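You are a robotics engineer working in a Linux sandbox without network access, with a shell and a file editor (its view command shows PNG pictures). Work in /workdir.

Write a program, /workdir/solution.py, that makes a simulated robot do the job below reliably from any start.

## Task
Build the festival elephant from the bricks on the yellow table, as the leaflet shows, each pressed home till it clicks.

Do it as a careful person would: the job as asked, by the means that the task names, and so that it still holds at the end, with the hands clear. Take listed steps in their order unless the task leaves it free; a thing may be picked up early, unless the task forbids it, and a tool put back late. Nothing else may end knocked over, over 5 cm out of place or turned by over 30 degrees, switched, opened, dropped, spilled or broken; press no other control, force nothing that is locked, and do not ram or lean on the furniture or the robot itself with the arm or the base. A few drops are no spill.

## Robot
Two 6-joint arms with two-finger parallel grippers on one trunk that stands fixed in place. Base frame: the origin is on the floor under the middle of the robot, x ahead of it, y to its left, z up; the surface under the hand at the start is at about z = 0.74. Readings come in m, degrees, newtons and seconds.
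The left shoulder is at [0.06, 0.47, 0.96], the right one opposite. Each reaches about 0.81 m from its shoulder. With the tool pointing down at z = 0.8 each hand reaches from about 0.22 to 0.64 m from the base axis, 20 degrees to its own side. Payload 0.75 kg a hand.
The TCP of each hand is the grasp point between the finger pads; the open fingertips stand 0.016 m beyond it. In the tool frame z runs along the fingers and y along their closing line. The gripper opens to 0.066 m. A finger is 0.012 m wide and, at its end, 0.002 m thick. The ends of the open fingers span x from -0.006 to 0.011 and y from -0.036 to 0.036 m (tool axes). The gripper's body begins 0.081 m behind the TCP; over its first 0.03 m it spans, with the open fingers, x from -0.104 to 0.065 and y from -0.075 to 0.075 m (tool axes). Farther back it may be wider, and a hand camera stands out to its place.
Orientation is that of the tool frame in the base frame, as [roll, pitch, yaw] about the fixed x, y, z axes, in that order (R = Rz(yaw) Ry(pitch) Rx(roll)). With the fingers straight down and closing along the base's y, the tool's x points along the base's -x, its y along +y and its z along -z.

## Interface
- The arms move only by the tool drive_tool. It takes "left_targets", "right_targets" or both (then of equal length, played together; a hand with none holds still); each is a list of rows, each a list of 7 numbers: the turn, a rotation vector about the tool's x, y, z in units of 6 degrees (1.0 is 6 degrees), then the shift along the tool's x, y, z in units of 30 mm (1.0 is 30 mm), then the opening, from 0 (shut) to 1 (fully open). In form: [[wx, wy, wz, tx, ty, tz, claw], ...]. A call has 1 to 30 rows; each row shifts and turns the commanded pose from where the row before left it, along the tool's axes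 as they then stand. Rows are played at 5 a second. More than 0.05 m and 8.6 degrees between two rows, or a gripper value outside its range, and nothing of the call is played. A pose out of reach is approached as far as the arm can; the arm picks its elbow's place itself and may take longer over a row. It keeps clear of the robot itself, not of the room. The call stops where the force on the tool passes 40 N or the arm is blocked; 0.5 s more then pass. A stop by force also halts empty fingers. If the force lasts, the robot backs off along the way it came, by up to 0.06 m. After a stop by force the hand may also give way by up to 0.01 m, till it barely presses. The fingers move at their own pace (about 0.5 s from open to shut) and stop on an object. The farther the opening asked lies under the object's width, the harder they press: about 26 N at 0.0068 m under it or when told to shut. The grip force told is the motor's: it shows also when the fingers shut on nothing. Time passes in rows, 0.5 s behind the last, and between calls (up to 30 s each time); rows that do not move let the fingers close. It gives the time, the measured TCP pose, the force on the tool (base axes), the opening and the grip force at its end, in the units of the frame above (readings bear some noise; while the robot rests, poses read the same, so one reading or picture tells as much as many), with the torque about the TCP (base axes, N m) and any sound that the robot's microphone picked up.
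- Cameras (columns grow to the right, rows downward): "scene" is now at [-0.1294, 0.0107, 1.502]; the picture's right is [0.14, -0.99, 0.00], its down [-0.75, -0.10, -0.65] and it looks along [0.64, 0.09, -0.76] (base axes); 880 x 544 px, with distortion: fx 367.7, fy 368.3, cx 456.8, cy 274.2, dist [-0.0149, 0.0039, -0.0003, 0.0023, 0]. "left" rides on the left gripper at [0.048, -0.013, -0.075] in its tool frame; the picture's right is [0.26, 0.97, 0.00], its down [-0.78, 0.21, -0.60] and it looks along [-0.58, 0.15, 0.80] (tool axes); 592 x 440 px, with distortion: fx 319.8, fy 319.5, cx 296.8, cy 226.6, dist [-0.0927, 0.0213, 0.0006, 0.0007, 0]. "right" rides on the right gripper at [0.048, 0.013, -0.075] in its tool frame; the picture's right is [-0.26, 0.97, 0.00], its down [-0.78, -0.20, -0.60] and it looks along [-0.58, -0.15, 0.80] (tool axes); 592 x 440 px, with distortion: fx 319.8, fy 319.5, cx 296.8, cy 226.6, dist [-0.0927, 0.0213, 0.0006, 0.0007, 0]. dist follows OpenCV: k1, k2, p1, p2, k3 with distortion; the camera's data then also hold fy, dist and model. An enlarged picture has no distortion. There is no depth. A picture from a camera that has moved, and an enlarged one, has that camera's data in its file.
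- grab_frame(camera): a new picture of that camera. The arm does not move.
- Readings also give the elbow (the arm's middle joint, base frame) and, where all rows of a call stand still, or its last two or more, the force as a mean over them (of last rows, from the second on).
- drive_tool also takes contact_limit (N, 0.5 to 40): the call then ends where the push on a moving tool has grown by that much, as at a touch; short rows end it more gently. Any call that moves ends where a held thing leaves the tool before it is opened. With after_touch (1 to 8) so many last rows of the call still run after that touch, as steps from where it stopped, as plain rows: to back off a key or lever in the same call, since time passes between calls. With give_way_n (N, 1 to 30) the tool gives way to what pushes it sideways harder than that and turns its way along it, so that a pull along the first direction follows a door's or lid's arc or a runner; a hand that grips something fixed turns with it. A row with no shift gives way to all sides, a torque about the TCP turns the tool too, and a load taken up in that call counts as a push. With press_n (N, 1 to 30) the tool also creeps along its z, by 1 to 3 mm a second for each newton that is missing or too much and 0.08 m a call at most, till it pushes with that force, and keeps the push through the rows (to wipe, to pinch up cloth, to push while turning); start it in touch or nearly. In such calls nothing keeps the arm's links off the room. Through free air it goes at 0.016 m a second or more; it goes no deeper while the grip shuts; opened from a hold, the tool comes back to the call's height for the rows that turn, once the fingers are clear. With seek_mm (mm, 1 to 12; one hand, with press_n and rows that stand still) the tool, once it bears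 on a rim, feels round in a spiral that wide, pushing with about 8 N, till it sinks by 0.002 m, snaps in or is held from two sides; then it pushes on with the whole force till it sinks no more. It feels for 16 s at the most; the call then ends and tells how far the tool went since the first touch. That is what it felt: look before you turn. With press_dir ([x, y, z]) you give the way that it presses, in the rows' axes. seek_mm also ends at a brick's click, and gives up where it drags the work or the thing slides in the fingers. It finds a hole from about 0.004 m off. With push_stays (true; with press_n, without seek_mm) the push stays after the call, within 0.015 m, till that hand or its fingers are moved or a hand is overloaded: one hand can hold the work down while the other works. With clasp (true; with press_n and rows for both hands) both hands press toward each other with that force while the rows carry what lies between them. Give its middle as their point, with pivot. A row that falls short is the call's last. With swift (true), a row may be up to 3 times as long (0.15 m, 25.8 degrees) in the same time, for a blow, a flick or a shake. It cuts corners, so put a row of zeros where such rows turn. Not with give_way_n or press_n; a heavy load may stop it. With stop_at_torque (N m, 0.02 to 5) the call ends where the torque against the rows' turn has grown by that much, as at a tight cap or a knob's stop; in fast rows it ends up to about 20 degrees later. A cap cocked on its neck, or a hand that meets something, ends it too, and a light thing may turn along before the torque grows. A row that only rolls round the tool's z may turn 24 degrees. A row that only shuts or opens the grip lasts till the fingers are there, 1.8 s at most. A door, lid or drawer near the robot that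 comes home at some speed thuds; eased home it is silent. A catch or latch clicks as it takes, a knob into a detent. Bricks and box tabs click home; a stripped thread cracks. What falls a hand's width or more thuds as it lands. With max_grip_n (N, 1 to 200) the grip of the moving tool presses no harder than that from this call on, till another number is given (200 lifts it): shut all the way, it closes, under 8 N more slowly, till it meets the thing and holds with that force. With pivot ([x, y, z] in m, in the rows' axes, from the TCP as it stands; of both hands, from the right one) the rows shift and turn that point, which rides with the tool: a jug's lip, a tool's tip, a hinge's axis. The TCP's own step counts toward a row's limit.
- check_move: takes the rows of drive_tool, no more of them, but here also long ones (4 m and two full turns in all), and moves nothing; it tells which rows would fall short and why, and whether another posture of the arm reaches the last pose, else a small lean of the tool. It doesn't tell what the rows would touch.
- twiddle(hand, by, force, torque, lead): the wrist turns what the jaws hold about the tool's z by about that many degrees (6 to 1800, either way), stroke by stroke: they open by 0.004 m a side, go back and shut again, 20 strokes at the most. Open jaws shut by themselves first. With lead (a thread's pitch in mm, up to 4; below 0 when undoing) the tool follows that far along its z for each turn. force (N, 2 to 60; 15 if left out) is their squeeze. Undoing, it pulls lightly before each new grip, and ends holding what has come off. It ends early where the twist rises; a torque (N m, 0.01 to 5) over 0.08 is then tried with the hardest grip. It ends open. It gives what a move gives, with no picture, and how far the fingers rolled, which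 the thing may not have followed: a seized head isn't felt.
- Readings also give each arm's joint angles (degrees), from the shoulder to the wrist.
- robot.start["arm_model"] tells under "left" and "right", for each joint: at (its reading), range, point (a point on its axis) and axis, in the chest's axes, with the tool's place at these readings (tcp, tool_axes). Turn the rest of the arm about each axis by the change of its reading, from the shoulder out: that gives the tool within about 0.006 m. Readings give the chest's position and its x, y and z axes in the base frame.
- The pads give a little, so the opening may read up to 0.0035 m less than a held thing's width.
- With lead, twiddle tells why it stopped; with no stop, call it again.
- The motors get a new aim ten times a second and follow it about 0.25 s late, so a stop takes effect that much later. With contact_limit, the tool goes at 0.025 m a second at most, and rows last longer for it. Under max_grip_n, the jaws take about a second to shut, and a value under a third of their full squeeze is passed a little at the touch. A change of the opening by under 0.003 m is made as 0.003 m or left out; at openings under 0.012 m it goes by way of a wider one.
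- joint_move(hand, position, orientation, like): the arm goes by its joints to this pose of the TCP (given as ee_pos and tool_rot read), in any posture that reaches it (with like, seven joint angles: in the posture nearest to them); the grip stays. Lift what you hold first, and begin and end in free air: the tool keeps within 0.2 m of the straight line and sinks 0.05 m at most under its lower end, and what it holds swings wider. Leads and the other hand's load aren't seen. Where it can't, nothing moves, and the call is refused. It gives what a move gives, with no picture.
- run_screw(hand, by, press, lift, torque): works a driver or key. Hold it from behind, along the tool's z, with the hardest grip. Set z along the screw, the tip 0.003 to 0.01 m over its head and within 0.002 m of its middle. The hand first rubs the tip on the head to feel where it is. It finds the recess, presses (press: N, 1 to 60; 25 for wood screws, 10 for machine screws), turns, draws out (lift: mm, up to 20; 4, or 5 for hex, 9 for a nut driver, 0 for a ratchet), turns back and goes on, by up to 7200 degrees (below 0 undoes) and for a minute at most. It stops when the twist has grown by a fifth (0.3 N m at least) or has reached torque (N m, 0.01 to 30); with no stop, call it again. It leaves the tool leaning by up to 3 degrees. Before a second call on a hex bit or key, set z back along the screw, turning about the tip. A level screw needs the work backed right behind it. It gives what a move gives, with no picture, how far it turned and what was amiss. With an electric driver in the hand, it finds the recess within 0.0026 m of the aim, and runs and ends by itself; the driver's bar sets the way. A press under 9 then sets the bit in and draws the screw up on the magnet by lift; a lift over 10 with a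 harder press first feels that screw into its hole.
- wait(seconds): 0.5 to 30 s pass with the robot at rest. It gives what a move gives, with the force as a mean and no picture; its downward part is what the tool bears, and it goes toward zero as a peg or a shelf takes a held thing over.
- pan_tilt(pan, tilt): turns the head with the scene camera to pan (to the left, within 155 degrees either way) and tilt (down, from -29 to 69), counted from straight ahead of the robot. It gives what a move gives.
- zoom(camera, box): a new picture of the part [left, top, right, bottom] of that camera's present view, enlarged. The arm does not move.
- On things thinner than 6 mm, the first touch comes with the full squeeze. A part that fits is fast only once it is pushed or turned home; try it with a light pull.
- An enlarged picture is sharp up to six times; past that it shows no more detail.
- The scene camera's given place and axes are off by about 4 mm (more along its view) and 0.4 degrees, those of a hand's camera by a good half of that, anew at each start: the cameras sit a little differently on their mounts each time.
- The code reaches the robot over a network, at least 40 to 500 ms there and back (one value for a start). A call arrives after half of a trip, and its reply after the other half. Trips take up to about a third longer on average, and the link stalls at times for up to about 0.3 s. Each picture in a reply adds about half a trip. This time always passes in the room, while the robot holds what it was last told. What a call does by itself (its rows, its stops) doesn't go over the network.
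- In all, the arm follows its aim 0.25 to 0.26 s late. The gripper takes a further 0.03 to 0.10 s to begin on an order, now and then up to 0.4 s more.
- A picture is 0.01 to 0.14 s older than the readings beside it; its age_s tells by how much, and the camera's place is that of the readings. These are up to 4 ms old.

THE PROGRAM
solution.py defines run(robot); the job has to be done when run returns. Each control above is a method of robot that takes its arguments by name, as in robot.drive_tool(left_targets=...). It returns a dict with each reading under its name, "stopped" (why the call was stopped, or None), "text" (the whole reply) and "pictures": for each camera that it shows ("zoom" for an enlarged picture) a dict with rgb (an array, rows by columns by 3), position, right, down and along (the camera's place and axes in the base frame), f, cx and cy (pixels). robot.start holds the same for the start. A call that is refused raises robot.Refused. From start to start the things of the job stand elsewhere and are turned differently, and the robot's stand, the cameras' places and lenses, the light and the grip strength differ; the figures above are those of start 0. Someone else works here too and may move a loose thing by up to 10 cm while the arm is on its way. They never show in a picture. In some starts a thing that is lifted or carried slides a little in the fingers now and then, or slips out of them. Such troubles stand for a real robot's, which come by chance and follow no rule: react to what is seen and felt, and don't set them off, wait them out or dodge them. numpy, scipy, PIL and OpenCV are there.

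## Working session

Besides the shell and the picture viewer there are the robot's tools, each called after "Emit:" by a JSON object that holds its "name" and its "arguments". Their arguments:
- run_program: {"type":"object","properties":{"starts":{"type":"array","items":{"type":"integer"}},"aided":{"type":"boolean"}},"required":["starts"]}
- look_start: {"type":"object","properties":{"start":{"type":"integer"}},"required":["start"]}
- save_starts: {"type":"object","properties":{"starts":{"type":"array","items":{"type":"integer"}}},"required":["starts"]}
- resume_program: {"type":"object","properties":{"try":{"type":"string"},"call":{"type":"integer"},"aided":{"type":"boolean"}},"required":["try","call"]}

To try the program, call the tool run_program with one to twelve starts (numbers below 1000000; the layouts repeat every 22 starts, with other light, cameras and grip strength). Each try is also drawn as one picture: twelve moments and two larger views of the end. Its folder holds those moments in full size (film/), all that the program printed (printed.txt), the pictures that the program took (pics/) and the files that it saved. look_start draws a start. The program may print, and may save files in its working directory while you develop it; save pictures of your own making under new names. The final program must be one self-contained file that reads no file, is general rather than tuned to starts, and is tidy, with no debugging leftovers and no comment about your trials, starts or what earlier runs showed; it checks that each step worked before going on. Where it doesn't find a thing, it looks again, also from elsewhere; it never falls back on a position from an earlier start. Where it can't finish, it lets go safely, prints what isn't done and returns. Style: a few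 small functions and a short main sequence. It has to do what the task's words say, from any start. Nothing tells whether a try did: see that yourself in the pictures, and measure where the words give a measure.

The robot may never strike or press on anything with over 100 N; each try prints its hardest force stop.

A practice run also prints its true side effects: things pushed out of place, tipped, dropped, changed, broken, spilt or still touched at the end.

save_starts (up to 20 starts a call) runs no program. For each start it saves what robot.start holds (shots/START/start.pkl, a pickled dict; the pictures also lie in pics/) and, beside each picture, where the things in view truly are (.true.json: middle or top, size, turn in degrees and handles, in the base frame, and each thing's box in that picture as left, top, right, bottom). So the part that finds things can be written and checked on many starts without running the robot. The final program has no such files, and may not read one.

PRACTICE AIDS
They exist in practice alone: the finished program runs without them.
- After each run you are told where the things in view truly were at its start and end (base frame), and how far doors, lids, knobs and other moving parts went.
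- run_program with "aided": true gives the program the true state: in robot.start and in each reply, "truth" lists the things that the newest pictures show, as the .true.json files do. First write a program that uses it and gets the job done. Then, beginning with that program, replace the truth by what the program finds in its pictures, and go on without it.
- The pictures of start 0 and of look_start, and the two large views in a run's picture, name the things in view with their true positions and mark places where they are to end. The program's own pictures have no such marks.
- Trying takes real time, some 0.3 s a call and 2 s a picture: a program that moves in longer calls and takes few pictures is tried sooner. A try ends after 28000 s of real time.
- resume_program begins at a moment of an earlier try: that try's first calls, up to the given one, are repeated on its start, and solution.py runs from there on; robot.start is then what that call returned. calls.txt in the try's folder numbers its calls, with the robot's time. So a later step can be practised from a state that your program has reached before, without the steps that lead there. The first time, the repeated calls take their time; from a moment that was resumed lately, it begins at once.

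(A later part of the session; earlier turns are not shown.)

```bash
cd /workdir; cat dev/arms.py
```

```text
# ---------------------------------------------------------------- arms

DOWN = frame(R=np.diag([-1.0, 1.0, -1.0]))
OPEN = 0.066
JOINTS, SIX = [0, 1, 3, 4, 5, 6], np.arange(6)
# Degrees by which each joint comes to rest above its command, after turning down and after turning up.
LAG = np.array([[0.12, 1.9, 0.9, 0.2, 0.1, 0.2], [-0.12, 0.25, 0.0, -0.2, -0.1, -0.2]])
NOISE = np.array([0.012, 0.012, 0.015, 0.003, 0.003, 0.002])  # of a sighting against the survey
STIFFNESS = np.array([1.05, 4.6, 4.0, 0.7, 1.7, 0.7])  # N m per degree


class Setback(Exception):
    """A step has not worked; the table has to be looked over again."""


class Chain:
    """The kinematics of one arm, in degrees and in the base frame. Its bias: six joint offsets (radians) and a shift."""

    def __init__(self, start, hand):
        m = start['arm_model'][hand]
        chest = frame(start['chest position'], np.array(start['chest axes']).T)
        self.at, self.range = np.array(m['at'])[JOINTS], np.array(m['range'])[JOINTS]
        self.points = carry(chest, np.array(m['point'])[JOINTS])
        self.axes = np.array(m['axis'])[JOINTS] @ chest[:3, :3].T
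        self.axes /= norm(self.axes, axis=1, keepdims=True)
        self.tool = chest @ frame(m['tcp'], Rot.from_matrix(np.array(m['tool_axes']).T).as_matrix())
        self.wrist, self.bias = carry(inv(self.tool), self.points[4]), np.zeros(9)

    @property
    def shoulder(self):
        return self.points[1] + self.bias[6:]

    def links(self, q):
        T, angles = [frame(self.bias[6:])], np.radians(q - self.at) + self.bias[:6]
        for p, R in zip(self.points, Rot.from_rotvec(self.axes * angles[:, None]).as_matrix()):
            T.append(T[-1] @ frame(p - R @ p, R))
        return np.array(T[1:])

    def forward(self, q):
        return self.links(q)[-1] @ self.tool

    def jacobian(self, q):
        """The tool's turn and shift for a radian of each joint."""
        L = self.links(q)
        axes = np.einsum('nij,nj->ni', L[:, :3, :3], self.axes)
        points = np.einsum('nij,nj->ni', L[:, :3, :3], self.points) + L[:, :3, 3]
        return np.c_[axes, np.cross(axes, (L[-1] @ self.tool)[:3, 3] - points)].T

    def stretch(self, T):
        return norm(carry(T, self.wrist) - self.shoulder)

    def joints(self, T, q=None):
        """The joint angles for the pose, or for one as near to it as the arm's length allows."""
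        out = carry(T, self.wrist) - self.shoulder
        T = frame(out * min(0, 0.595 / norm(out) - 1)) @ T
        if q is None:
            q = np.array([-bearing(out), 25, 60, 0, 70, wrap(bearing(T[:, 1]) - 90 - bearing(out))])
        for _ in range(30):
            step = np.degrees(np.linalg.lstsq(self.jacobian(q), gap(self.forward(q), T), rcond=1e-3)[0])
            q = q + step * min(1, 20 / (abs(step).max() + 1e-9))
            if abs(step).max() < 1e-3:
                break
        return np.r_[q[:5], wrap(q[5])]

    def reaches(self, T, stretch=0.572):
        if not 0.2 < self.stretch(T) < stretch:
            return False
        q = self.joints(T)
        return (abs(q - self.range.mean(1)) < np.ptp(self.range, axis=1) / 2 - (5, 2, 5, 100, 5, 15)).all() and q[4] > 15


def finger_solids(tool, width):
    return [hull(carry(tool, np.vstack([box((-0.008, 0.008), (width / 2 - 0.001, width / 2 + 0.004), (0.018,)),
                                        box((-0.024, 0.024), (width / 2 - 0.001, width / 2 + 0.036), (-0.062,))]) * (1, s, 1)))
            for s in (-1, 1)]


def clearance(tool, width, solids):
    """How far the hand stays from the solids and its body from the table, less an allowance for its wobble."""
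    fingers = np.vstack([box(np.array([-1, 0, 1]) * (0.006 + 0.018 * t), np.array([-1, 1]) * (width / 2 + 0.002 + 0.021 * t),
                             (0.018 - 0.068 * t,)) for t in np.linspace(0, 1.3, 12)])
    body = np.vstack([box((-0.025, 0.025), np.linspace(-0.076, 0.076, 7), (-0.077, -0.1)),
                      box((0.04, 0.062), (-0.025, 0, 0.025), (-0.06, -0.08)),
                      box((-0.108, -0.085, -0.06), (-0.022, 0, 0.022), (-0.087, -0.11))])
    P = np.vstack([fingers, body])
    return min((solids.distance(carry(tool, P)) - 0.06 * norm(P, axis=1)).min(), carry(tool, body)[:, 2].min() - TABLE - 0.02)


class Arm:
    """One arm. The robot reads and is commanded by the chain of its motors; the true chain is learned from pictures."""

    def __init__(self, robot, hand):
        self.robot, self.hand, self.motors, self.chain = robot, hand, Chain(robot.start, hand), Chain(robot.start, hand)
        self.opening, self.lag, self.clicks = OPEN, LAG.copy(), 0
        usual = self.motors.joints(flat(0.42, self.motors.shoulder[1] / 2, 0.8) @ DOWN)
        self.equations = [np.c_[np.diag(1 / np.radians([3, 2, 2, 6, 3, 3])), np.zeros((6, 4))],
                          np.c_[self.motors.jacobian(usual)[3:], np.eye(3), np.zeros(3)] / 0.008]
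        self.read(robot.start)
        self.aim, self.mount = self.q, inv(self.pose) @ camera(robot.start['pictures'][hand])

    def read(self, reply):
        h = self.hand
        told = frame(reply[h + '_ee_pos'], Rot.from_euler('xyz', reply[h + '_tool_rot'], degrees=True).as_matrix())
        self.q = self.motors.joints(told, np.array(reply[h + '_joint angles'])[JOINTS])
        self.width, self.force = reply[h + '_width'], np.array(reply[h + '_force'])
        self.clicks += 'click' in str(reply.get('heard'))
        if reply['stopped']:
            self.aim = self.q
            raise Setback(f"the {h} hand was stopped: {reply['stopped']}")

    @property
    def pose(self):
        return self.chain.forward(self.q)

    def calibrate(self, seen, known):
        """Learn from where a thing is seen and where it is known to be; returns the seen pose, corrected."""
        J, relative = self.chain.jacobian(self.q), inv(self.pose) @ seen
        A = np.c_[np.r_[J[:3], J[3:] + np.cross(J[:3].T, (seen - self.pose)[:3, 3]).T], np.eye(6)[:, 3:]]
        self.equations.append(np.c_[A, gap(seen, known) + A @ self.chain.bias] / NOISE[:, None])
        E = np.vstack(self.equations)
        weight = np.ones(len(E))
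        for _ in range(6):
            self.chain.bias = np.linalg.solve(E[:, :9].T * weight @ E[:, :9], E[:, :9].T * weight @ E[:, 9])
            weight[9:] = 1 / (1 + (E[9:, :9] @ self.chain.bias - E[9:, 9]) ** 2 / 4)
        log('  bias', np.degrees(self.chain.bias[:6]).round(1), (self.chain.bias[6:] * 1000).round(1)) if len(self.equations) % 6 == 3 else 0  #DBG
        return self.pose @ relative

    def drive(self, rows, **how):
        rows = [[float(v) for v in row] + [float(self.opening / OPEN)] for row in rows]
        self.read(self.robot.drive_tool(**{self.hand + '_targets': rows}, **how))

    def command(self, q):
        T = self.motors.forward(q)
        reply = self.robot.joint_move(hand=self.hand, position=T[:3, 3].tolist(), like=np.insert(q, 2, 0).tolist(),
                                      orientation=Rot.from_matrix(T[:3, :3]).as_euler('xyz', degrees=True).tolist())
        self.aim = q
        self.read(reply)

    def step(self, goal, gain=0.0):
        """A short move to these joint angles. Each joint is led by its lag, which is learned with this gain."""
        moves, way = abs(goal - self.q) > 0.04, (goal > self.q).astype(int)
        self.command(np.where(moves, goal - self.lag[way, SIX], self.aim))
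        self.lag[way, SIX] += gain * moves * np.clip(self.q - goal, -0.7, 0.7)

    def move(self, T):
        self.step(self.chain.joints(T, self.q))

    def approach(self, T, back, gain):
        """Come to the pose from one that is shifted by back, with every joint turning, which repeats most closely."""
        goal = self.chain.joints(T, self.q)
        off = self.chain.joints(frame(back) @ T, goal) - goal
        off = np.where(abs(off) > 0.02, np.sign(off), -1) * np.maximum(abs(off), (0.35, 0.4, 0.4, 0.5, 0.4, 0.5))
        self.command(goal + off - self.lag[(off > 0).astype(int), SIX])
        self.step(goal, gain)

    def path(self, a, b):
        """Joint angles from a to b, bent so that the tool's height changes evenly."""
        A, B = self.chain.forward(a), self.chain.forward(b)
        n = int(max(apart(A, B)[0] / 0.025, abs(b - a).max() / 6, apart(A, B)[1] / 6, (A - B)[2, 3] / 0.013)) + 1
        for t in np.arange(1, n + 1) / n:
            q = a + t * (b - a)
            T = self.chain.forward(q)
            yield self.chain.joints(raised(T, A[2, 3] + t * (B - A)[2, 3] - T[2, 3]), q)

    def glide(self, *poses):
        """A long move through these poses."""
        rows, q, aim = [], self.q, self.aim
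        for T in poses:
            for goal in self.path(q, self.chain.joints(T)):
                ahead = np.where(abs(goal - q) > 0.04, goal - LAG[(goal > q).astype(int), SIX], aim)
                shift, angle = apart(self.motors.forward(aim), self.motors.forward(ahead))
                n = int(max(shift / 0.046, angle / 8)) + 1
                steps = [self.motors.forward(aim + (ahead - aim) * i / n) for i in range(n + 1)]
                rows += [twist(inv(A) @ B) / np.repeat([np.radians(6), 0.03], 3) for A, B in zip(steps, steps[1:])]
                q, aim = goal, ahead
        for i in range(0, len(rows), 30):
            self.drive(rows[i:i + 30])
        self.aim = aim

    def cross(self, T, height):
        """Rise to this height of the tool, go over to the pose and come down on it."""
        self.glide(*[raised(P, max(0, height - P[2, 3])) for P in (self.pose, T)], T)

    def push(self):
        """Press straight down, harder and harder, till a click is heard or the force is high. Yields after each rise."""
        clicks, lead = self.clicks, -self.chain.jacobian(self.q)[5] / STIFFNESS
        rest = np.where([0, 1, 1, 0, 0, 0], self.q - LAG[1], self.aim)
        for force in range(7, 56, 6):
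            self.command(rest + lead * force)
            log('press', force, self.force)  #DBG
            if self.clicks > clicks or self.force[2] > 33:
                break
            yield force
        self.command(self.q - LAG.mean(0))

    def grip(self, opening):
        self.opening = min(opening, OPEN)
        self.drive([np.zeros(6)] * 2)

    def park(self):
        q = self.chain.joints(flat(0.30, self.chain.shoulder[1], 1.05) @ DOWN)
        if abs(q - self.q).max() > 5:
            if self.pose[2, 3] < 0.92:
                self.glide(raised(self.pose, 0.94 - self.pose[2, 3]))
            self.command(q)

    def look(self):
        pic = self.robot.grab_frame(camera=self.hand)['pictures'][self.hand]
        told = camera(pic) @ inv(self.mount)
        self.q = self.motors.joints(told, self.q)
        return View(pic, finger_solids(self.pose, self.width), self.pose @ inv(told))
```

```bash
cd /workdir; cat dev/plan.py
```

```text
# ---------------------------------------------------------------- planning

Grasp = namedtuple('Grasp', 'cost arm hold width')  # hold: the tool's pose in the brick's frame
TILTS = (0, 10, -10, 20, -20, 30, -30, -37, -43)
SPARE = 0.016  # by which the fingers stand wider than a brick as they come down


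def pinch(x, yaw, tilt):
    """The tool's pose on a brick, with the fingertips at its walls, tilted about their closing line."""
    return flat(x, 0, 0.0127 + 0.004 * abs(np.sin(np.radians(tilt))), yaw) @ DOWN @ turn(0, tilt, 0) @ flat(0, 0, -0.012)


def backed(T, by):
    return T @ flat(0, 0, -by)


def grasps(table, brick, arms, tilts, shifts=(0,)):
    """The ways in which the brick can be taken, the easiest first."""
    part, solids, found = brick.part, table.obstacles(brick), []
    for yaw in (0, 180) + (90, 270) * int(part.half[0] < 0.02 and part.form != 'slope'):
        width = 2 * part.half[int(yaw % 180 == 0)]
        for arm, tilt, x in product(arms, tilts, [x for x in shifts if abs(x) < part.half[0] - 0.007 or x == 0]):
            hold = pinch(x, yaw, tilt)
            T = brick.pose @ hold
            if arm.chain.reaches(T):
                room = min(clearance(T, width + SPARE, solids), clearance(backed(T, 0.06), OPEN, solids))
                cost = abs(tilt) / 40 + abs(x) / 0.03 + 100 * max(0, 0.012 - room) + (width < 0.02) / 2
                cost += abs(arm.chain.joints(T)[5]) / 400 + table.whim()
                found += [Grasp(cost, arm, hold, width)] * int(room > 0)
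    return sorted(found, key=lambda grasp: grasp.cost)


def direct_way(table, step, arms):
    """A brick, a grasp and a pose on the plate with which the step is done in one carry; None if there is none."""
    ways = []
    for brick in (b for b in table.bricks if b.part is step.part):
        for grasp, yaw in product(grasps(table, brick, arms, [0]), range(0, 360, step.part.period)):
            goal = step.slot @ turn(0, 0, yaw)
            T = table.plate @ goal @ grasp.hold
            if abs((table.plate @ step.slot)[:3, 1] @ T[:3, 1]) > 0.9 and grasp.arm.chain.reaches(T, 0.568):
                ways.append((grasp.cost + abs(grasp.arm.chain.joints(T)[5]) / 200, brick, grasp, goal))
    return min(ways, key=lambda way: way[0])[1:] if ways else None


def span(arm, P):
    return norm(P[..., :2] - arm.chain.shoulder[:2], axis=-1)


def relay_way(table, brick, arms, merit, avoid=False):
    """A grasp and a free place to lay the brick. Merit rates points of the table; it is infinite where they won't do."""
    spacing, solids = table.spacing(brick, avoid), table.obstacles(brick)
    points, room = GRID[::8, ::8].reshape(-1, 3), spacing[::8, ::8].ravel()
    away = norm(points - brick.pose[:3, 3], axis=1)
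    cost = merit(points) + away + 20 * np.maximum(0, norm(brick.part.half) + 0.035 - room)
    usable = np.isfinite(cost) & (room > brick.part.half.min() + 0.02) & (points[:, 0] > 0.265) & (away > 0.02)
    rim, ways = brick.part.lines[::4, :3], []
    for grasp in grasps(table, brick, arms, TILTS, (0, 0.016, -0.016))[:24]:
        near = np.flatnonzero(usable & (span(grasp.arm, points) < 0.57 + 0.2 * norm(grasp.hold[:2, 2])))
        for i, yaw in product(near[np.argsort(cost[near])][:150], (0, 30, -30, 60, -60, 90, -90)):
            heading = bearing(points[i] - grasp.arm.chain.shoulder) + yaw
            place = flat(*points[i], heading - bearing(-grasp.hold[:, 0]) + 180 * (grasp.hold[2, 0] > 0.05))
            T, cells = place @ grasp.hold, np.rint((carry(place, rim)[:, :2] - CORNER) / CELL).astype(int)
            if (grasp.arm.chain.stretch(T) < 0.572 and spacing[cells[:, 1] % len(spacing), cells[:, 0]].min() > 0.022
                    and clearance(T, grasp.width + SPARE, solids) > 0.01 and grasp.arm.chain.reaches(T)):
                ways.append((grasp.cost + cost[i], grasp, place))
                break
    return min(ways, key=lambda way: way[0])[1:] if ways else None


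def sweep(bodies, shift):
    """The cells that these bodies pass over as they slide, with a margin."""
    return grown(footprint([np.vstack([P, P + shift]) for P in bodies]), 0.018)


def in_the_way(table, lane, but=None):
    return [b for b in table.bricks if b is not but and (footprint(b.part.model.bulk(b.pose)) & lane).any()]


def handy(points, arm, other, slack=0.0):
    """Whether a plate there suits this arm and leaves room for the other to pass bricks over."""
    return (abs(span(arm, points) - 0.405) < 0.045 + slack) & (span(other, points) > 0.74 - slack) & (points[..., 0] > 0.34 - slack)


def plate_ways(table, arms):
    """Arms and shifts that would bring the plate to a handy place, the least work first."""
    here, bodies, ways = table.plate[:3, 3], table.stage.bulk(table.plate)[:1], []
    points = GRID[::10, ::10].reshape(-1, 3)
    for arm, other in (arms, arms[::-1]):
        passes = sum(span(arm, b.pose[:3, 3]) > 0.57 for b in table.bricks)
        shifts = points[handy(points, arm, other)] - here
        for shift in shifts[np.argsort(norm(shifts, axis=1))][:70]:
            lane = sweep(bodies, shift)
            if not (footprint([bodies[0] + shift]) & table.large).any() and not any((lane & u).any() for u in table.unknown):
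                ways.append((norm(shift) + 0.06 * len(in_the_way(table, lane)) + 0.03 * passes, arm, shift, lane))
    return [way[1:] for way in sorted(ways, key=lambda way: way[0])]


def plate_touch(table, arm, shift):
    """The tool's pose on the plate, in the plate's frame, with both open fingertips on it; None if there is none."""
    solids, ways = table.obstacles(table), []
    for x, y, yaw, tilt in product((0, 0.04, -0.04), (0, 0.036, -0.036), range(0, 360, 15), (0, -12, -24, -34, -42)):
        hold = flat(x, y, PLATE_H, yaw) @ DOWN @ turn(0, tilt, 0) @ flat(0, 0, -0.018)
        T = table.plate @ hold
        if ((abs(carry(hold, box((0,), (-0.034, 0.034), (0.018,)))[:, :2]) < PLATE.half - 0.005).all()
                and arm.chain.stretch(T) < 0.56 and clearance(T, OPEN, solids) > 0.003):
            ways.append((np.hypot(x, y) / 0.02 - tilt / 30 + abs(wrap(bearing(-T[:, 0]) - bearing(T[:3, 3] - arm.chain.shoulder))) / 90, hold))
    holds = (hold for _, hold in sorted(ways, key=lambda way: way[0]))
    return next((h for h in holds if all(arm.chain.reaches(frame(s) @ table.plate @ h) for s in (0 * shift, shift))), None)


def rake_way(table, brick, arms):
    """For a brick that can't be taken where it lies: an arm, the tool's pose behind it and the shift to draw it by."""
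    solids, ways = table.obstacles(brick), []
    for arm, yaw, tilt in product(arms, range(0, 360, 90), (-25, -35, -42)):
        depth, breadth = brick.part.half[::1 if yaw % 180 == 0 else -1]
        hold = turn(0, 0, yaw) @ flat(depth + 0.03, 0, 0.008) @ DOWN @ turn(0, tilt, 0) @ flat(0, 0, -0.018)
        T, pull = brick.pose @ hold, -(brick.pose @ turn(0, 0, yaw))[:3, 0]
        if arm.chain.reaches(T, 0.58) and clearance(T, 1.2 * breadth, solids) > 0:
            for length in (0.04, 0.07, 0.1, 0.14):
                end = brick.pose[:3, 3] + length * pull
                if span(arm, end) < 0.56 and end[0] > 0.26:
                    lane = sweep(brick.part.model.bulk(brick.pose), length * pull)
                    if not (lane & footprint(table.stage.bulk(table.plate))).any():
                        cost = length - tilt / 400 + 0.06 * len(in_the_way(table, lane, brick)) + table.whim() / 10
                        ways.append((cost, arm, hold, 1.2 * breadth, (length + 0.02) * pull, lane))
    return min(ways, key=lambda way: way[0])[1:] if ways else None
```

```bash
cd /workdir; cat dev/act.py
```

```text
# ---------------------------------------------------------------- handling

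HOVER = 0.0068  # of a brick's underside over its seat, just clear of the studs


def sight(arm, model, guess, reach=0.03):
    """The pose of a thing near the guess, as the hand's camera sees it."""
    view = arm.look()
    fit = locate(view, model, guess, reach)
    if fit.quality < 0.62: dump('sight', view, guess, model.main.name)  #DBG
    log('sight', model.main.name, round(fit.quality, 2), tw(gapT(guess, fit.pose)))  #DBG
    if fit.quality < 0.55:
        raise Setback(f'the {model.main.name} is not where it was seen')
    return fit.pose


def go_over(table, arm, T):
    """Bring the empty hand to the pose from above."""
    safe = table.summit(0.06)
    arm.command(arm.chain.joints(raised(T, max(0.0, safe - T[2, 3]))))
    if T[2, 3] < safe - 0.003:
        arm.glide(T)


class Load:
    """A brick that is picked up, and how it sits in the fingers."""

    def __init__(self, table, brick, grasp):
        self.table, self.arm, self.part, self.grasp = table, grasp.arm, brick.part, grasp
        arm, hold, model = grasp.arm, grasp.hold, brick.part.model
        go_over(table, arm, backed(brick.pose @ hold, 0.07))
        B = arm.calibrate(sight(arm, model, brick.pose), brick.pose)
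        arm.opening = grasp.width + SPARE
        arm.glide(backed(B @ hold, 0.032))
        B = arm.calibrate(sight(arm, model, B, 0.02), brick.pose)
        for _ in range(4):
            off = twist(inv(B @ hold) @ arm.pose)[3:]
            log('off', tw(inv(B @ hold) @ arm.pose))  #DBG
            if (abs(off) < (0.0025, 0.0025, 0.002)).all():
                break
            if abs(off[1]) > 0.004 and off[2] < -0.02:
                arm.move(backed(B @ hold, 0.028))
            arm.move(B @ hold)
            B = sight(arm, model, B, 0.02)
        arm.grip(0)
        if abs(arm.width - grasp.width + 0.001) > 0.004:
            raise Setback(f'the fingers missed the {self.part.name}')
        self.held, self.origin = inv(arm.pose) @ B, brick.pose
        log('gripped', arm.width, tw(gapT(brick.pose, B)))  #DBG

    def find(self, view):
        """Measure the brick in the fingers, where it may have slid."""
        if not self.holds():
            raise Setback(f'the {self.part.name} slipped out')
        guess, model = self.arm.pose @ self.held, self.part.model
        fit = track(view, model, guess, 0.004, NEAR)
        if fit.quality < 0.66:
            tips = self.arm.pose @ flat(0, 0, 0.012)
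            slid = [tips @ turn(0, a, 0) @ flat(0, 0, z) @ inv(tips) @ guess for a in range(-24, 25, 8) for z in (0, 0.004)]
            fit = max([fit] + [track(view, model, T, 0.01, 2 * NEAR, 1, 0.001) for T in slid], key=lambda f: f.quality)
        self.q = fit.quality  #DBG
        if fit.quality < 0.5:
            dump('held', view, guess, self.part.name)  #DBG
            raise Setback(f'the {self.part.name} cannot be made out in the fingers')
        self.held = inv(self.arm.pose) @ fit.pose
        view.blockers.append(hull(carry(fit.pose, self.part.envelope * 1.06)))

    def holds(self):
        return self.arm.opening == 0 and self.arm.width > self.grasp.width - 0.006

    def carry_over(self, B):
        """Bring the brick to this pose, as low as what lies on the way allows."""
        T = B @ inv(self.held)
        track = np.array([self.arm.chain.forward(q)[:2, 3] for q in self.arm.path(self.arm.q, self.arm.chain.joints(T))])
        passes = norm(track - self.table.plate[:2, 3], axis=1).min() < 0.2
        self.arm.cross(T, (self.table.summit(0.02) if passes else TABLE + 0.044) + (T - B)[2, 3])

    def lay(self, place):
        arm = self.arm
        self.carry_over(raised(place, 0.025))
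        self.find(arm.look())
        T = place @ inv(self.held)
        arm.move(raised(T, 0.006))
        arm.move(raised(T, -0.003))
        log('laid', tw(inv(T) @ arm.pose), arm.force)  #DBG
        self.release()

    def release(self):
        arm, width = self.arm, self.grasp.width
        arm.grip(width + SPARE)
        if arm.width < width + SPARE / 2:  # the fingertips stand against studs beside the brick
            log('JAM', arm.width)  #DBG
            arm.grip(width + 0.0015)
            arm.move(backed(arm.pose, 0.012))
            arm.grip(width + SPARE)
        arm.glide(backed(arm.pose, 0.04))
        arm.grip(OPEN)


class Fitting:
    """Sets a held brick on its seat and presses it in."""

    def __init__(self, load, step, seat):
        self.load, self.arm, self.seat, self.aside = load, load.arm, seat, step.away * 0.007
        self.stage, self.plate, self.quality = load.table.stage, load.table.plate, 1.0

    def tool(self, lift, aside=0.0, shift=(0, 0)):
        return self.plate @ flat(aside + shift[0], shift[1], lift) @ self.seat @ inv(self.load.held)

    def look(self):
        """Measure the brick and the plate in one picture: how far the brick is off sideways, and how high."""
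        view = self.arm.look()
        self.load.find(view)
        fit = track(view, self.stage, self.plate, 0.005, LOOSE)
        if fit.quality < self.quality - 0.04:
            fit = max(fit, locate(view, self.stage, self.plate, 0.025), key=lambda f: f.quality)
        if fit.quality < 0.58 or apart(fit.pose @ self.seat, self.plate @ self.seat)[0] > 0.009:
            log('plate', round(fit.quality, 2), tw(gapT(self.plate, fit.pose)))  #DBG
            dump('plate', view, self.plate, self.load.table.built)  #DBG
            raise Setback('the plate is not where it was seen')
        self.quality, self.plate = fit
        studs = self.load.part.studs * (1, 1, 0)
        self.off = carry(inv(self.plate) @ self.arm.pose @ self.load.held, studs) - carry(self.seat, studs)
        log('  q %.2f %.2f' % (self.load.q, fit.quality), tw(inv(self.plate @ self.seat) @ self.arm.pose @ self.load.held), 'H', tw(self.load.grasp.hold @ self.load.held), 'F', self.arm.force)  #DBG
        return norm(self.off[:, :2], axis=1).max(), self.off[:, 2].mean()

    def line_up(self, shift):
        """Hover right over the studs; tells whether that was reached."""
        for k in range(6):
            back = self.plate[:3, 0] * self.aside + (0, 0, 0.008)
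            self.arm.approach(self.tool(HOVER, 0, shift), back, 0.9 if k == 0 else 0.6)
            self.look()
            miss = norm(self.off[:, :2] - shift, axis=1).max()
            if miss < 0.0005 + 0.00008 * k and self.off[:, 2].min() > 0.0048 and self.off[:, 2].mean() < 0.0085:
                return True
        return False

    def press(self):
        """Lower the brick and push. If it is seen to stand on the studs, lift it off again and tell so."""
        self.arm.move(raised(self.arm.pose, 0.002 - self.off[:, 2].mean()))
        log('lowered')  #DBG
        with suppress(Setback):
            for force in self.arm.push():
                miss, height = self.look()
                if height > 0.0037 and (force > 10 or miss > 0.0008):
                    self.arm.move(raised(self.arm.pose, 0.01))
                    return False
        return True

    def run(self):
        self.load.carry_over(raised(self.plate @ self.seat, 0.05))
        self.look()
        self.arm.move(self.tool(0.017, self.aside))
        self.look()
        for k in range(10):
            if apart(self.load.grasp.hold @ self.load.held, np.eye(4))[1] > 12 or self.load.held[2, 3] > 0.031:
                raise Setback(f'the {self.load.part.name} has slid too far in the fingers')
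            if self.line_up(0.0005 * (k > 1) * np.array([np.cos(2.4 * k), np.sin(2.4 * k)])) and self.press():
                return
        raise Setback(f'the {self.load.part.name} does not go on its studs')


def inspect(table, arm, tool):
    """Look at the whole plate with the empty hand, which is turned like this pose of the tool."""
    T = frame((*table.plate[:2, 3], max(table.summit(0.06), 0.84)), tool[:3, :3]) @ flat(0.05, 0, 0)
    go_over(table, arm, T)
    seen = arm.calibrate(sight(arm, table.stage, table.plate), table.plate)
    if apart(seen, table.plate)[0] > 0.008:
        raise Setback('the plate has moved')


def thumb(arm, part, B):
    """Press on the studs of a brick that sits on its seat, with the fingertips; tells whether it clicked."""
    clicks, (x, _, z) = arm.clicks, part.studs.mean(0)
    arm.grip(0.014)
    for dx in (0, 0.016, -0.016)[:3 if part.half[0] > 0.02 else 1] * 2:
        if arm.clicks == clicks:
            T = frame(carry(B, np.array([x + dx, 0, z + 0.018])), arm.pose[:3, :3])
            arm.move(raised(T, 0.015))
            arm.move(T)
            list(arm.push())
            arm.move(raised(T, 0.02))
    arm.grip(OPEN)
    return arm.clicks > clicks


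def put_on(table, step, brick, grasp, seat):
    arm = grasp.arm
    inspect(table, arm, table.plate @ seat @ grasp.hold)
    load, clicks = Load(table, brick, grasp), arm.clicks
    fitting = Fitting(load, step, seat)
    try:
        fitting.run()
    except Setback:
        if arm.clicks == clicks:
            if load.holds():
                load.lay(load.origin)
            raise
    load.release()
    if arm.clicks == clicks and not thumb(arm, step.part, fitting.plate @ seat):
        raise Setback(f'the {step.part.name} does not click')


def slide(table, arm, model, pose, hold, opening, shift, depth):
    """Set the fingertips down on a thing, or behind it, and draw it along the table."""
    go_over(table, arm, backed(pose @ hold, 0.08))
    pose = arm.calibrate(sight(arm, model, pose, 0.035), pose)
    arm.opening = opening
    arm.glide(raised(pose @ hold, 0.03))
    arm.move(raised(pose @ hold, 0.006))
    T = raised(pose @ hold, -depth)
    arm.move(T)
    arm.glide(*[frame(shift * t) @ T for t in np.linspace(0, 1, int(norm(shift) / 0.03) + 2)[1:]])
    log('slid', tw(inv(frame(shift) @ T) @ arm.pose), arm.force)  #DBG
    arm.glide(raised(arm.pose, 0.05))
    arm.grip(OPEN)


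# ---------------------------------------------------------------- the job

def relay(table, brick, arms, merit, avoid=False):
    way = relay_way(table, brick, arms, merit, avoid)
    if way:
        log('RELAY', brick.part.name, brick.pose[:2, 3], way[0].arm.hand, tw(DOWN @ turn(0, 0, 0) @ inv(flat(0, 0, 0, bearing(-way[0].hold[:, 0])) @ DOWN) @ way[0].hold @ DOWN), way[1][:2, 3])  #DBG
        Load(table, brick, way[0]).lay(way[1])
    return bool(way)


def clear_lane(table, arms, lane, builder, but=None):
    """Take one brick out of the lane; tells whether there was one."""
    blocking = in_the_way(table, lane, but)
    for brick in sorted(blocking, key=lambda b: min(span(arm, b.pose[:3, 3]) for arm in arms)):
        if relay(table, brick, arms, lambda P: 0.3 * (span(builder, P) > 0.53) + 0.3 * (span(builder, P) < 0.25), grown(lane, 0.015)):
            return True
    if blocking:
        raise Setback('a brick in the way cannot be taken')
    return False


def bring_plate(table, arms):
    for arm, shift, lane in plate_ways(table, arms)[:12]:
        hold = plate_touch(table, arm, shift)
        if hold is not None:
            log('PLATE', arm.hand, table.plate[:2, 3], shift, [b.part.name for b in in_the_way(table, lane)])  #DBG
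            if not clear_lane(table, arms, lane, arm):
                slide(table, arm, table.stage, table.plate, hold, OPEN, shift, 0.002)
            return
    raise Setback('the plate cannot be brought within reach')


def bring_brick(table, arms, step, builder):
    """One move that gets the step's brick nearer to being taken by the builder."""
    other = arms[arms[0] is builder]
    wanted = sorted((b for b in table.bricks if b.part is step.part), key=lambda b: span(builder, b.pose[:3, 3]))
    for brick in wanted:
        if relay(table, brick, arms, lambda P: np.where(abs(span(builder, P) - 0.41) < 0.135, 0, np.inf)):
            return
    for brick in wanted:
        way = not grasps(table, brick, arms, TILTS) and rake_way(table, brick, arms)
        if way:
            arm, hold, opening, shift, lane = way
            log('RAKE', brick.part.name, arm.hand, shift)  #DBG
            if not clear_lane(table, arms, lane, builder, brick):
                slide(table, arm, brick.part.model, brick.pose, hold, opening, shift, 0)
            return

    def crowding(b):
        return min(norm((b.pose - wanted[0].pose)[:2, 3]) - 0.08, max(span(arm, b.pose[:3, 3]) for arm in arms) - 0.62)

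    for brick in sorted((b for b in table.bricks if b is not wanted[0]), key=crowding)[:4]:
        if relay(table, brick, arms, lambda P: np.where((norm(P - wanted[0].pose[:3, 3], axis=1) > 0.12) & (
                np.maximum(span(builder, P), span(other, P)) > 0.72), 0.3 * (span(builder, P) > 0.53), np.inf)):
            return
    raise Setback(f'no way is found to take the {step.part.name}')


def look_over(robot, arms, built):
    """Survey the table from the head; for a brick that it doesn't show, look with the hands."""
    for arm in arms:
        arm.park()
    table = Survey(overview(robot), built)
    log('SURVEY', built, 'plate q %.2f' % table.plate_quality, None if table.plate is None else table.plate[:2, 3], len(table.bricks), 'unknown', [GRID[u].mean(0)[:2] for u in table.unknown])  #DBG
    if table.plate is None:
        raise Setback('the plate is not to be seen')
    for arm, (x, y, yaw) in product(arms, ((0.33, 0.08, 0), (0.33, 0.36, 0), (0.5, 0.2, 45), (0.33, 0.55, 0))):
        if built == len(LEAFLET) or any(b.part is LEAFLET[built].part for b in table.bricks):
            break
        side = np.sign(arm.chain.shoulder[1])
        arm.command(arm.chain.joints(flat(x, side * y, 0.93, side * (95 + yaw)) @ DOWN))
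        table.bricks += [b for b in Survey(arm.look(), built, LOOSE).bricks
                         if all(norm((b.pose - known.pose)[:2, 3]) > 0.03 for known in table.bricks)]
        arm.park()
    return table


def advance(table, arms):
    """Do the next thing that is needed; tells whether that put a brick on."""
    step = LEAFLET[table.built]
    if not any(b.part is step.part for b in table.bricks):
        raise Setback(f'the {step.part.name} is not to be seen')
    seat = (table.plate @ step.slot)[:3, 3]
    builder = min(arms, key=lambda arm: span(arm, seat))
    suits = handy(table.plate[:3, 3], builder, arms[arms[0] is builder], 0.04)
    if not (suits or table.built and 0.28 < span(builder, seat) < 0.55 and seat[0] > 0.27):
        bring_plate(table, arms)
    elif way := direct_way(table, step, arms):
        log('PUT', table.built, step.part.name, way[1].arm.hand, way[0].pose[:2, 3], 'cost %.2f' % way[1].cost)  #DBG
        put_on(table, step, *way)
        return True
    else:
        bring_brick(table, arms, step, builder)
    return False


def recover(arms):
    for arm in arms:
        if arm.pose[2, 3] < 0.95:
            arm.grip(arm.width + 0.012)
            arm.glide(raised(arm.pose, 0.06))
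            arm.grip(OPEN)


def run(robot):
    robot = Spy(robot)  #DBG
    arms = [Arm(robot, hand) for hand in ('left', 'right')]
    robot.pan_tilt(pan=0, tilt=52)
    built = setbacks = 0
    for _ in range(80):
        try:
            table = look_over(robot, arms, built)
            table.doubt = setbacks
            if built == len(LEAFLET) or setbacks > 8:
                break
            if advance(table, arms):
                built, setbacks = built + 1, 0
        except (Setback, robot.Refused) as why:
            print(why)
            setbacks += 1
            recover(arms)
    print('built', built)
```

```bash
cd /workdir; cat dev/sim.py; cat dev/replay.py dev/dbg2.py dev/ed.py dev/util.py summ.py res.py; ls runs shots
```

```text
"""Planner-only simulation on true layouts (N) or reshuffled ones (N:seed)."""
from replay import *
from util import KIND
import time
L=load_lib(); np.set_printoptions(precision=3,suppress=True,linewidth=200)
PARTS={s.part.name:s.part for s in L.LEAFLET}
EYE=np.array([-0.13,0,1.5])
def layout(n):
    th={}
    for f in glob.glob(f'/workdir/shots/{n}/pics/*.true.json'):
        for t in json.load(open(f))['things']: th[(t['name'],tuple(t['centre']))]=t
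    bricks=[];leaf=None
    for t in th.values():
        T=L.flat(*t['centre'][:2],L.TABLE,t['yaw'])
        if 'plate' in t['name']: plate=T
        elif 'leaflet' in t['name']: leaf=t
        elif t['name'] in KIND:
            p=PARTS[KIND[t['name']]]
            bricks.append(L.Brick(p,T))
    return plate,bricks,leaf
class Eye: eye=EYE
class Fake(L.Survey):
    def __init__(s,W):
        s.view=Eye; s.built=W.built; s.stage=L.STAGES[W.built]; s.doubt=0; s.plate=W.plate; s.bricks=list(W.bricks); s.unknown=[]; s.fallen=[]
        s.shown=W.shown; s.large=W.large
        s.bare=s.shown&~s.large&~L.footprint([P for b in s.bricks for P in b.part.model.bulk(b.pose)]+s.stage.bulk(s.plate),EYE)
class World:
    def __init__(W,spec):
        n,*seed=map(int,spec.split(':')); W.plate,W.bricks,leaf=layout(n); W.built=0; W.rng=np.random.default_rng(seed or [0]); W.n=n
        W.shown=~L.hidden(EYE,L.GRID,[L.PLATFORM])&(L.GRID[...,0]<0.86)
        W.large=(abs(L.GRID[...,1])>0.66)|~W.shown
        c=np.array(leaf['centre']); F=L.flat(*c[:2],L.TABLE,leaf['yaw']+90 if abs(L.wrap(leaf['yaw']+90))<90 else leaf['yaw']-90); W.leaf=F
        foot=L.carry(F,L.box((-0.035,0.1),(-0.19,0.19),(0,0.26))); W.large|=L.footprint([foot],EYE)
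        if seed:
            spots=[b.pose for b in W.bricks]; out=[]
            for s in sorted(L.LEAFLET,key=lambda s:W.rng.random()):
                for _ in range(3000):
                    p=spots[W.rng.integers(len(spots))][:3,3]+np.r_[W.rng.normal(0,0.03,2),0]; T=L.flat(*p,W.rng.uniform(0,360))
                    if min(np.hypot(p[0]-.06,abs(p[1])-.47),9)>0.715 or p[0]<0.215: continue
                    m=L.grown(L.footprint(s.part.model.bulk(T)),0.016)
                    if not (m&(L.footprint([P for b in out for P in b.part.model.bulk(b.pose)]+L.STAGES[0].bulk(W.plate))|L.grown(L.footprint([foot]),0.01))).any() and L.carry(T,s.part.corners)[:,0].min()>0.19: break
                out.append(L.Brick(s.part,T))
            W.bricks=out
def simulate(spec):
    W=World(spec); acts=[]
    R=type('R',(),{'start':start(W.n)})(); arms=[L.Arm(R,h) for h in ('left','right')]
    def drop(b): W.bricks=[x for x in W.bricks if x is not b]
    class Load:
        def __init__(s,table,b,g): s.b=b; s.g=g
        def lay(s,place): drop(s.b); W.bricks.append(L.Brick(s.b.part,place@L.flat(*W.rng.normal(0,.002,2),0,W.rng.normal(0,1)))); acts.append('r'+s.g.arm.hand[0]+'%d'%round(np.degrees(np.arccos(min(1,-s.g.hold[2,2])))))
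    def slide(table,arm,model,pose,hold,opening,shift,depth):
        new=L.frame(shift*0.88)@pose@L.turn(0,0,W.rng.normal(0,5))
        if model.main is L.PLATE: W.plate=new; acts.append('PLATE%d'%(100*L.norm(shift)))
        else:
            b=[b for b in W.bricks if b.pose is pose][0]; drop(b); W.bricks.append(L.Brick(b.part,L.frame(-shift*0.02/L.norm(shift))@new)); acts.append('RAKE')
    def put_on(table,step,b,g,seat): drop(b); acts.append('P%d'%W.built)
    L.Load,L.slide,L.put_on,L.log=Load,slide,put_on,lambda *a:0
    fails=0;t0=time.time()
    if len(W.bricks)<11: return print(spec,'only',len(W.bricks))
    while W.built<11 and fails<3 and len(acts)<60:
        t=Fake(W); t.doubt=fails
        try:
            if L.advance(t,arms): W.built+=1; fails=0
        except L.Setback as e: fails+=1; why=str(e); acts.append('!')
    print(spec,'OK' if W.built==11 else 'FAIL',len(acts),'%ds'%(time.time()-t0),' '.join(acts) if W.built<11 or len(acts)>27 or '-v' in sys.argv else ' '.join(a for a in acts if a[0] not in 'r' and not a[1:].isdigit()))
    if W.built<11:
        print('    ',why if fails else 'loop','plate',W.plate[:2,3],[(b.pose[:2,3],round(L.bearing(b.pose[:,0])),round(min(L.span(a,b.pose[:3,3]) for a in arms),3)) for b in W.bricks if b.part is L.LEAFLET[W.built].part],'leaf x',W.leaf[0,3])
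        pickle.dump((W.plate,[(b.part.name,b.pose) for b in W.bricks],W.built),open(f'/tmp/fail_{spec}.pkl','wb'))
    sys.stdout.flush()
if __name__=='__main__':
    for spec in sys.argv[1:]:
        if spec[0]!='-': simulate(spec)
import sys,glob,json,re,pickle,os
sys.path.insert(0,'/workdir/dev')
import numpy as np, cv2
def load_lib(path='/workdir/solution.py'):
    import types
    L=types.ModuleType('L'); exec(compile(open(path).read(),path,'exec'),L.__dict__); return L
def pic(p):
    d=json.load(open(p[:-4]+'.json')); d['rgb']=cv2.imread(p)[...,::-1].copy(); return d
def pics(run): return sorted(glob.glob(f'/workdir/runs/{run}/pics/*.png'),key=lambda p:int(os.path.basename(p).split('_')[0]))
def start(n): return pickle.load(open(f'/workdir/shots/{n}/start.pkl','rb'))
import pickle, time
np.set_printoptions(precision=3, suppress=True, linewidth=200)
T0=time.time(); CALLS=[0]
def log(*a): print('[%d %ds]'%(CALLS[0],time.time()-T0),*a)
def tw(T):
    v=twist(T); return '(%s | %s)'%(' '.join('%.1f'%x for x in v[3:]*1000),' '.join('%.1f'%x for x in np.degrees(v[:3])))
class Spy:
    def __init__(self,r): self._r=r; self.start=r.start; self.Refused=r.Refused
    def __getattr__(self,n):
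        f=getattr(self._r,n)
        def g(**k):
            CALLS[0]+=1; r=f(**k)
            if r.get('heard'): log('HEARD',r['heard'])
            return r
        return g
def gapT(A,B): return untwist(gap(A,B))
DUMPS=[0]
def dump(kind,view,guess,what):
    DUMPS[0]+=1
    if DUMPS[0]<12: pickle.dump((dict(view.__dict__),guess,what),open('dump_%d_%s.pkl'%(CALLS[0],kind),'wb'))
def sub(f,a,b):
    s=open(f).read(); assert s.count(a)==1,(f,a,s.count(a)); open(f,'w').write(s.replace(a,b))
def between(f,a,b,new):
    s=open(f).read(); assert s.count(a)==1,(f,a,s.count(a)); i=s.index(a); j=s.index(b,i+1) if b else len(s); open(f,'w').write(s[:i]+new+s[j:])
import sys,pickle,glob,time,numpy as np,cv2
np.set_printoptions(precision=4,suppress=True,linewidth=200)
KIND={'green base plate':'plate','grey two-by-two brick':'grey 2x2','grey two-by-six brick':'grey 2x6','grey two-by-two sloped brick':'grey slope','grey one-by-two brick':'grey 1x2','red two-by-four brick':'red 2x4','grey two-by-four brick':'grey 2x4','pink two-by-four brick':'pink 2x4','blue two-by-two brick':'blue 2x2','orange round brick':'orange round'}
def draw(L,view,items,blockers=(),k=2,crop=None):
    im=cv2.resize(view.rgb,None,fx=k,fy=k,interpolation=cv2.INTER_CUBIC)
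    if len(blockers):
        h,w=view.rgb.shape[:2]
        U,V=np.meshgrid(np.arange(w),np.arange(h))
        K=np.array([[view.f[0],0,view.c[0]],[0,view.f[1],view.c[1]],[0,0,1]])
        xy=cv2.undistortPoints(np.stack([U,V],-1).reshape(-1,1,2).astype(np.float32),K,view.dist).reshape(h,w,2)
        P=L.carry(view.T,np.dstack([xy,np.ones((h,w))])*0.4)
        m=cv2.resize(L.hidden(view.eye,P,blockers).astype(np.uint8),None,fx=k,fy=k)
        cv2.drawContours(im,cv2.findContours(m,cv2.RETR_LIST,cv2.CHAIN_APPROX_NONE)[0],-1,(0,255,255),1)
    for it in items:
        model,T=it[:2]; b=it[2] if len(it)>2 else blockers
        i,s=L.support(view,model,T,b)
        uv=(view.project(L.carry(T,model.points[i]))+0.5)*k-0.5
        for (u,v),q in zip(uv,s): cv2.circle(im,(int(u*16),int(v*16)),16,(0,255,0) if q>0.4 else (255,0,255),-1,cv2.LINE_AA,4)
    if crop is not None:
        c=(view.project(crop[0][None])[0]*k).astype(int); r=crop[1]
        im=np.pad(im,((r,r),(r,r),(0,0)))[max(c[1],0):max(c[1],0)+2*r,max(c[0],0):max(c[0],0)+2*r]
        im=np.pad(im,((0,2*r-im.shape[0]),(0,2*r-im.shape[1]),(0,0)))
    return im
def sheet(ims,cols,out='pics/m1.png'):
    H=max(i.shape[0] for i in ims);W=max(i.shape[1] for i in ims)
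    m=np.zeros((H*((len(ims)+cols-1)//cols),W*cols,3),np.uint8)
    for k,i in enumerate(ims): m[k//cols*H:k//cols*H+i.shape[0],k%cols*W:k%cols*W+i.shape[1]]=i
    cv2.imwrite(out,m[...,::-1])
import sys,re,glob
for f in [g for r in sys.argv[1:] for g in sorted(glob.glob(f'/workdir/runs/{r}*/printed.txt'))]:
    print('==',f.split('/')[3]); out=[]
    for l in open(f):
        l=l.rstrip()
        m=re.match(r'\[(\d+) (\d+)s\] (.*)',l)
        if not m: out.append('\n   !! '+l); continue
        t=m.group(3)
        if t.startswith(('PUT','RELAY','PLATE','RAKE','TIP','FALLEN','NUDGE')): out.append('\n'+m.group(1)+' '+re.sub(r'\s+',' ',re.sub(r'\(.*\|.*?(\S+) \S+\)',r't\1',t))[:70]+' :')
        elif t.startswith('SURVEY') and 'array' in t: out.append(' <unk '+t.split('unknown')[1].replace('array','')+'>')
        elif t.startswith('sight'): out.append(' s'+t.split('(')[0].split()[-1][2:])
        elif t.startswith('  q '): out.append('.')
        elif t.startswith('lowered'): out.append('L')
        elif t.startswith('press'): out.append(t.split()[1])
        elif t.startswith('HEARD'): out.append('*' if 'click' in t else '<'+t+'>')
        elif t.startswith('gripped'): out.append(' G')
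    print(''.join(out))
"""res.py START FILE : debug build + FILE, whose go(robot) runs with robot.start patched for a resume."""
import sys,pickle,subprocess,numpy as np
S=pickle.load(open(f'/workdir/shots/{int(sys.argv[1])}/start.pkl','rb'))
def plain(x):
    if isinstance(x,dict): return {k:plain(v) for k,v in x.items() if k not in('rgb','text','truth')}
    return np.asarray(x).tolist() if isinstance(x,(np.ndarray,list,tuple)) else x
extra='\nSTART0=%r\n'%plain(S)+open(sys.argv[2]).read()+'''
_run=run
def run(robot):
    robot=Spy(robot); robot.start=START0
    arms=[Arm(robot,h) for h in ('left','right')]
    r=robot.wait(seconds=0.5)
    for a in arms:
        a.read(r); a.aim=a.q; a.opening=OPEN if a.width>0.06 else 0 if r[a.hand+'_finger_force']>5 else a.width
    go(robot,arms)
'''
open('/workdir/dev/_extra.py','w').write(extra); subprocess.run(['/workdir/build.sh','_extra.py'])
runs:
002_start2
003_start2
004_start2
005_start12
005_start5
006_start5
007_start5
008_start12
009_start12
010_start12
011_start12
012_start12
013_start12
014_start12
015_start0
015_start1
015_start2
015_start3
015_start4
015_start5
015_start6
015_start7
015_start8
015_start9
016_start2
017_start1
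018_start1
019_start1
019_start2
020_start2
021_start2
021_start4
022_start4

shots:
0
1
10
11
12
13
14
15
16
17
18
19
2
3
4
5
6
7
8
9
```

```bash
cd /workdir; cat shots/4/pics/*scene*.true.json | head -80; ls shots/4 shots/4/pics; ls runs/015_start0
```

```text
{"time_s": 0.0, "things": [{"name": "green base plate", "centre": [0.39, 0.274, 0.745], "size": [0.16, 0.096, 0.011], "yaw": -79.0, "tilt": 0, "foot_top_z": [0.74, 0.751], "box": [369, 229, 456, 276]}, {"name": "grey two-by-two brick", "centre": [0.592, 0.406, 0.752], "size": [0.032, 0.032, 0.023], "yaw": -24.0, "tilt": 0, "foot_top_z": [0.74, 0.763], "box": [378, 159, 399, 178]}, {"name": "grey two-by-two brick", "centre": [0.643, -0.058, 0.752], "size": [0.032, 0.032, 0.023], "yaw": -68.0, "tilt": 0, "foot_top_z": [0.74, 0.763], "box": [589, 188, 609, 205]}, {"name": "grey two-by-six brick", "centre": [0.609, 0.106, 0.752], "size": [0.096, 0.032, 0.023], "yaw": 8.0, "tilt": 0, "foot_top_z": [0.74, 0.763], "box": [511, 171, 528, 211]}, {"name": "grey two-by-two sloped brick", "centre": [0.513, 0.185, 0.752], "size": [0.032, 0.032, 0.023], "yaw": 12.0, "tilt": 0, "foot_top_z": [0.74, 0.763], "box": [465, 210, 481, 224]}, {"name": "grey one-by-two brick", "centre": [0.319, 0.417, 0.752], "size": [0.032, 0.016, 0.023], "yaw": 169.0, "tilt": 0, "foot_top_z": [0.74, 0.763], "box": [322, 250, 340, 271]}, {"name": "red two-by-four brick", "centre": [0.513, -0.08, 0.752], "size": [0.064, 0.032, 0.023], "yaw": -154.0, "tilt": 0, "foot_top_z": [0.74, 0.763], "box": [588, 229, 616, 261]}, {"name": "grey two-by-four brick", "centre": [0.427, 0.012, 0.752], "size": [0.064, 0.032, 0.023], "yaw": -82.0, "tilt": 0, "foot_top_z": [0.74, 0.763], "box": [530, 256, 565, 278]}, {"name": "pink two-by-four brick", "centre": [0.487,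 0.125, 0.752], "size": [0.064, 0.032, 0.023], "yaw": 9.0, "tilt": 0, "foot_top_z": [0.74, 0.763], "box": [489, 216, 508, 247]}, {"name": "grey two-by-two sloped brick", "centre": [0.553, 0.326, 0.752], "size": [0.032, 0.032, 0.023], "yaw": 110.0, "tilt": 0, "foot_top_z": [0.74, 0.763], "box": [409, 178, 425, 196]}, {"name": "blue two-by-two brick", "centre": [0.542, 0.254, 0.752], "size": [0.032, 0.032, 0.023], "yaw": -47.0, "tilt": 0, "foot_top_z": [0.74, 0.763], "box": [436, 188, 456, 208]}, {"name": "orange round brick", "centre": [0.212, -0.001, 0.752], "size": [0.032, 0.032, 0.023], "yaw": -170.0, "tilt": 0, "foot_top_z": [0.74, 0.763], "box": [523, 357, 542, 368]}]}shots/4:
pics
start.pkl

shots/4/pics:
000_left.json
000_left.png
000_left.true.json
000_right.json
000_right.png
000_right.true.json
000_scene.json
000_scene.png
000_scene.true.json
calls.txt
film
film.png
pics
printed.txt
solution.py
survey.pkl
```

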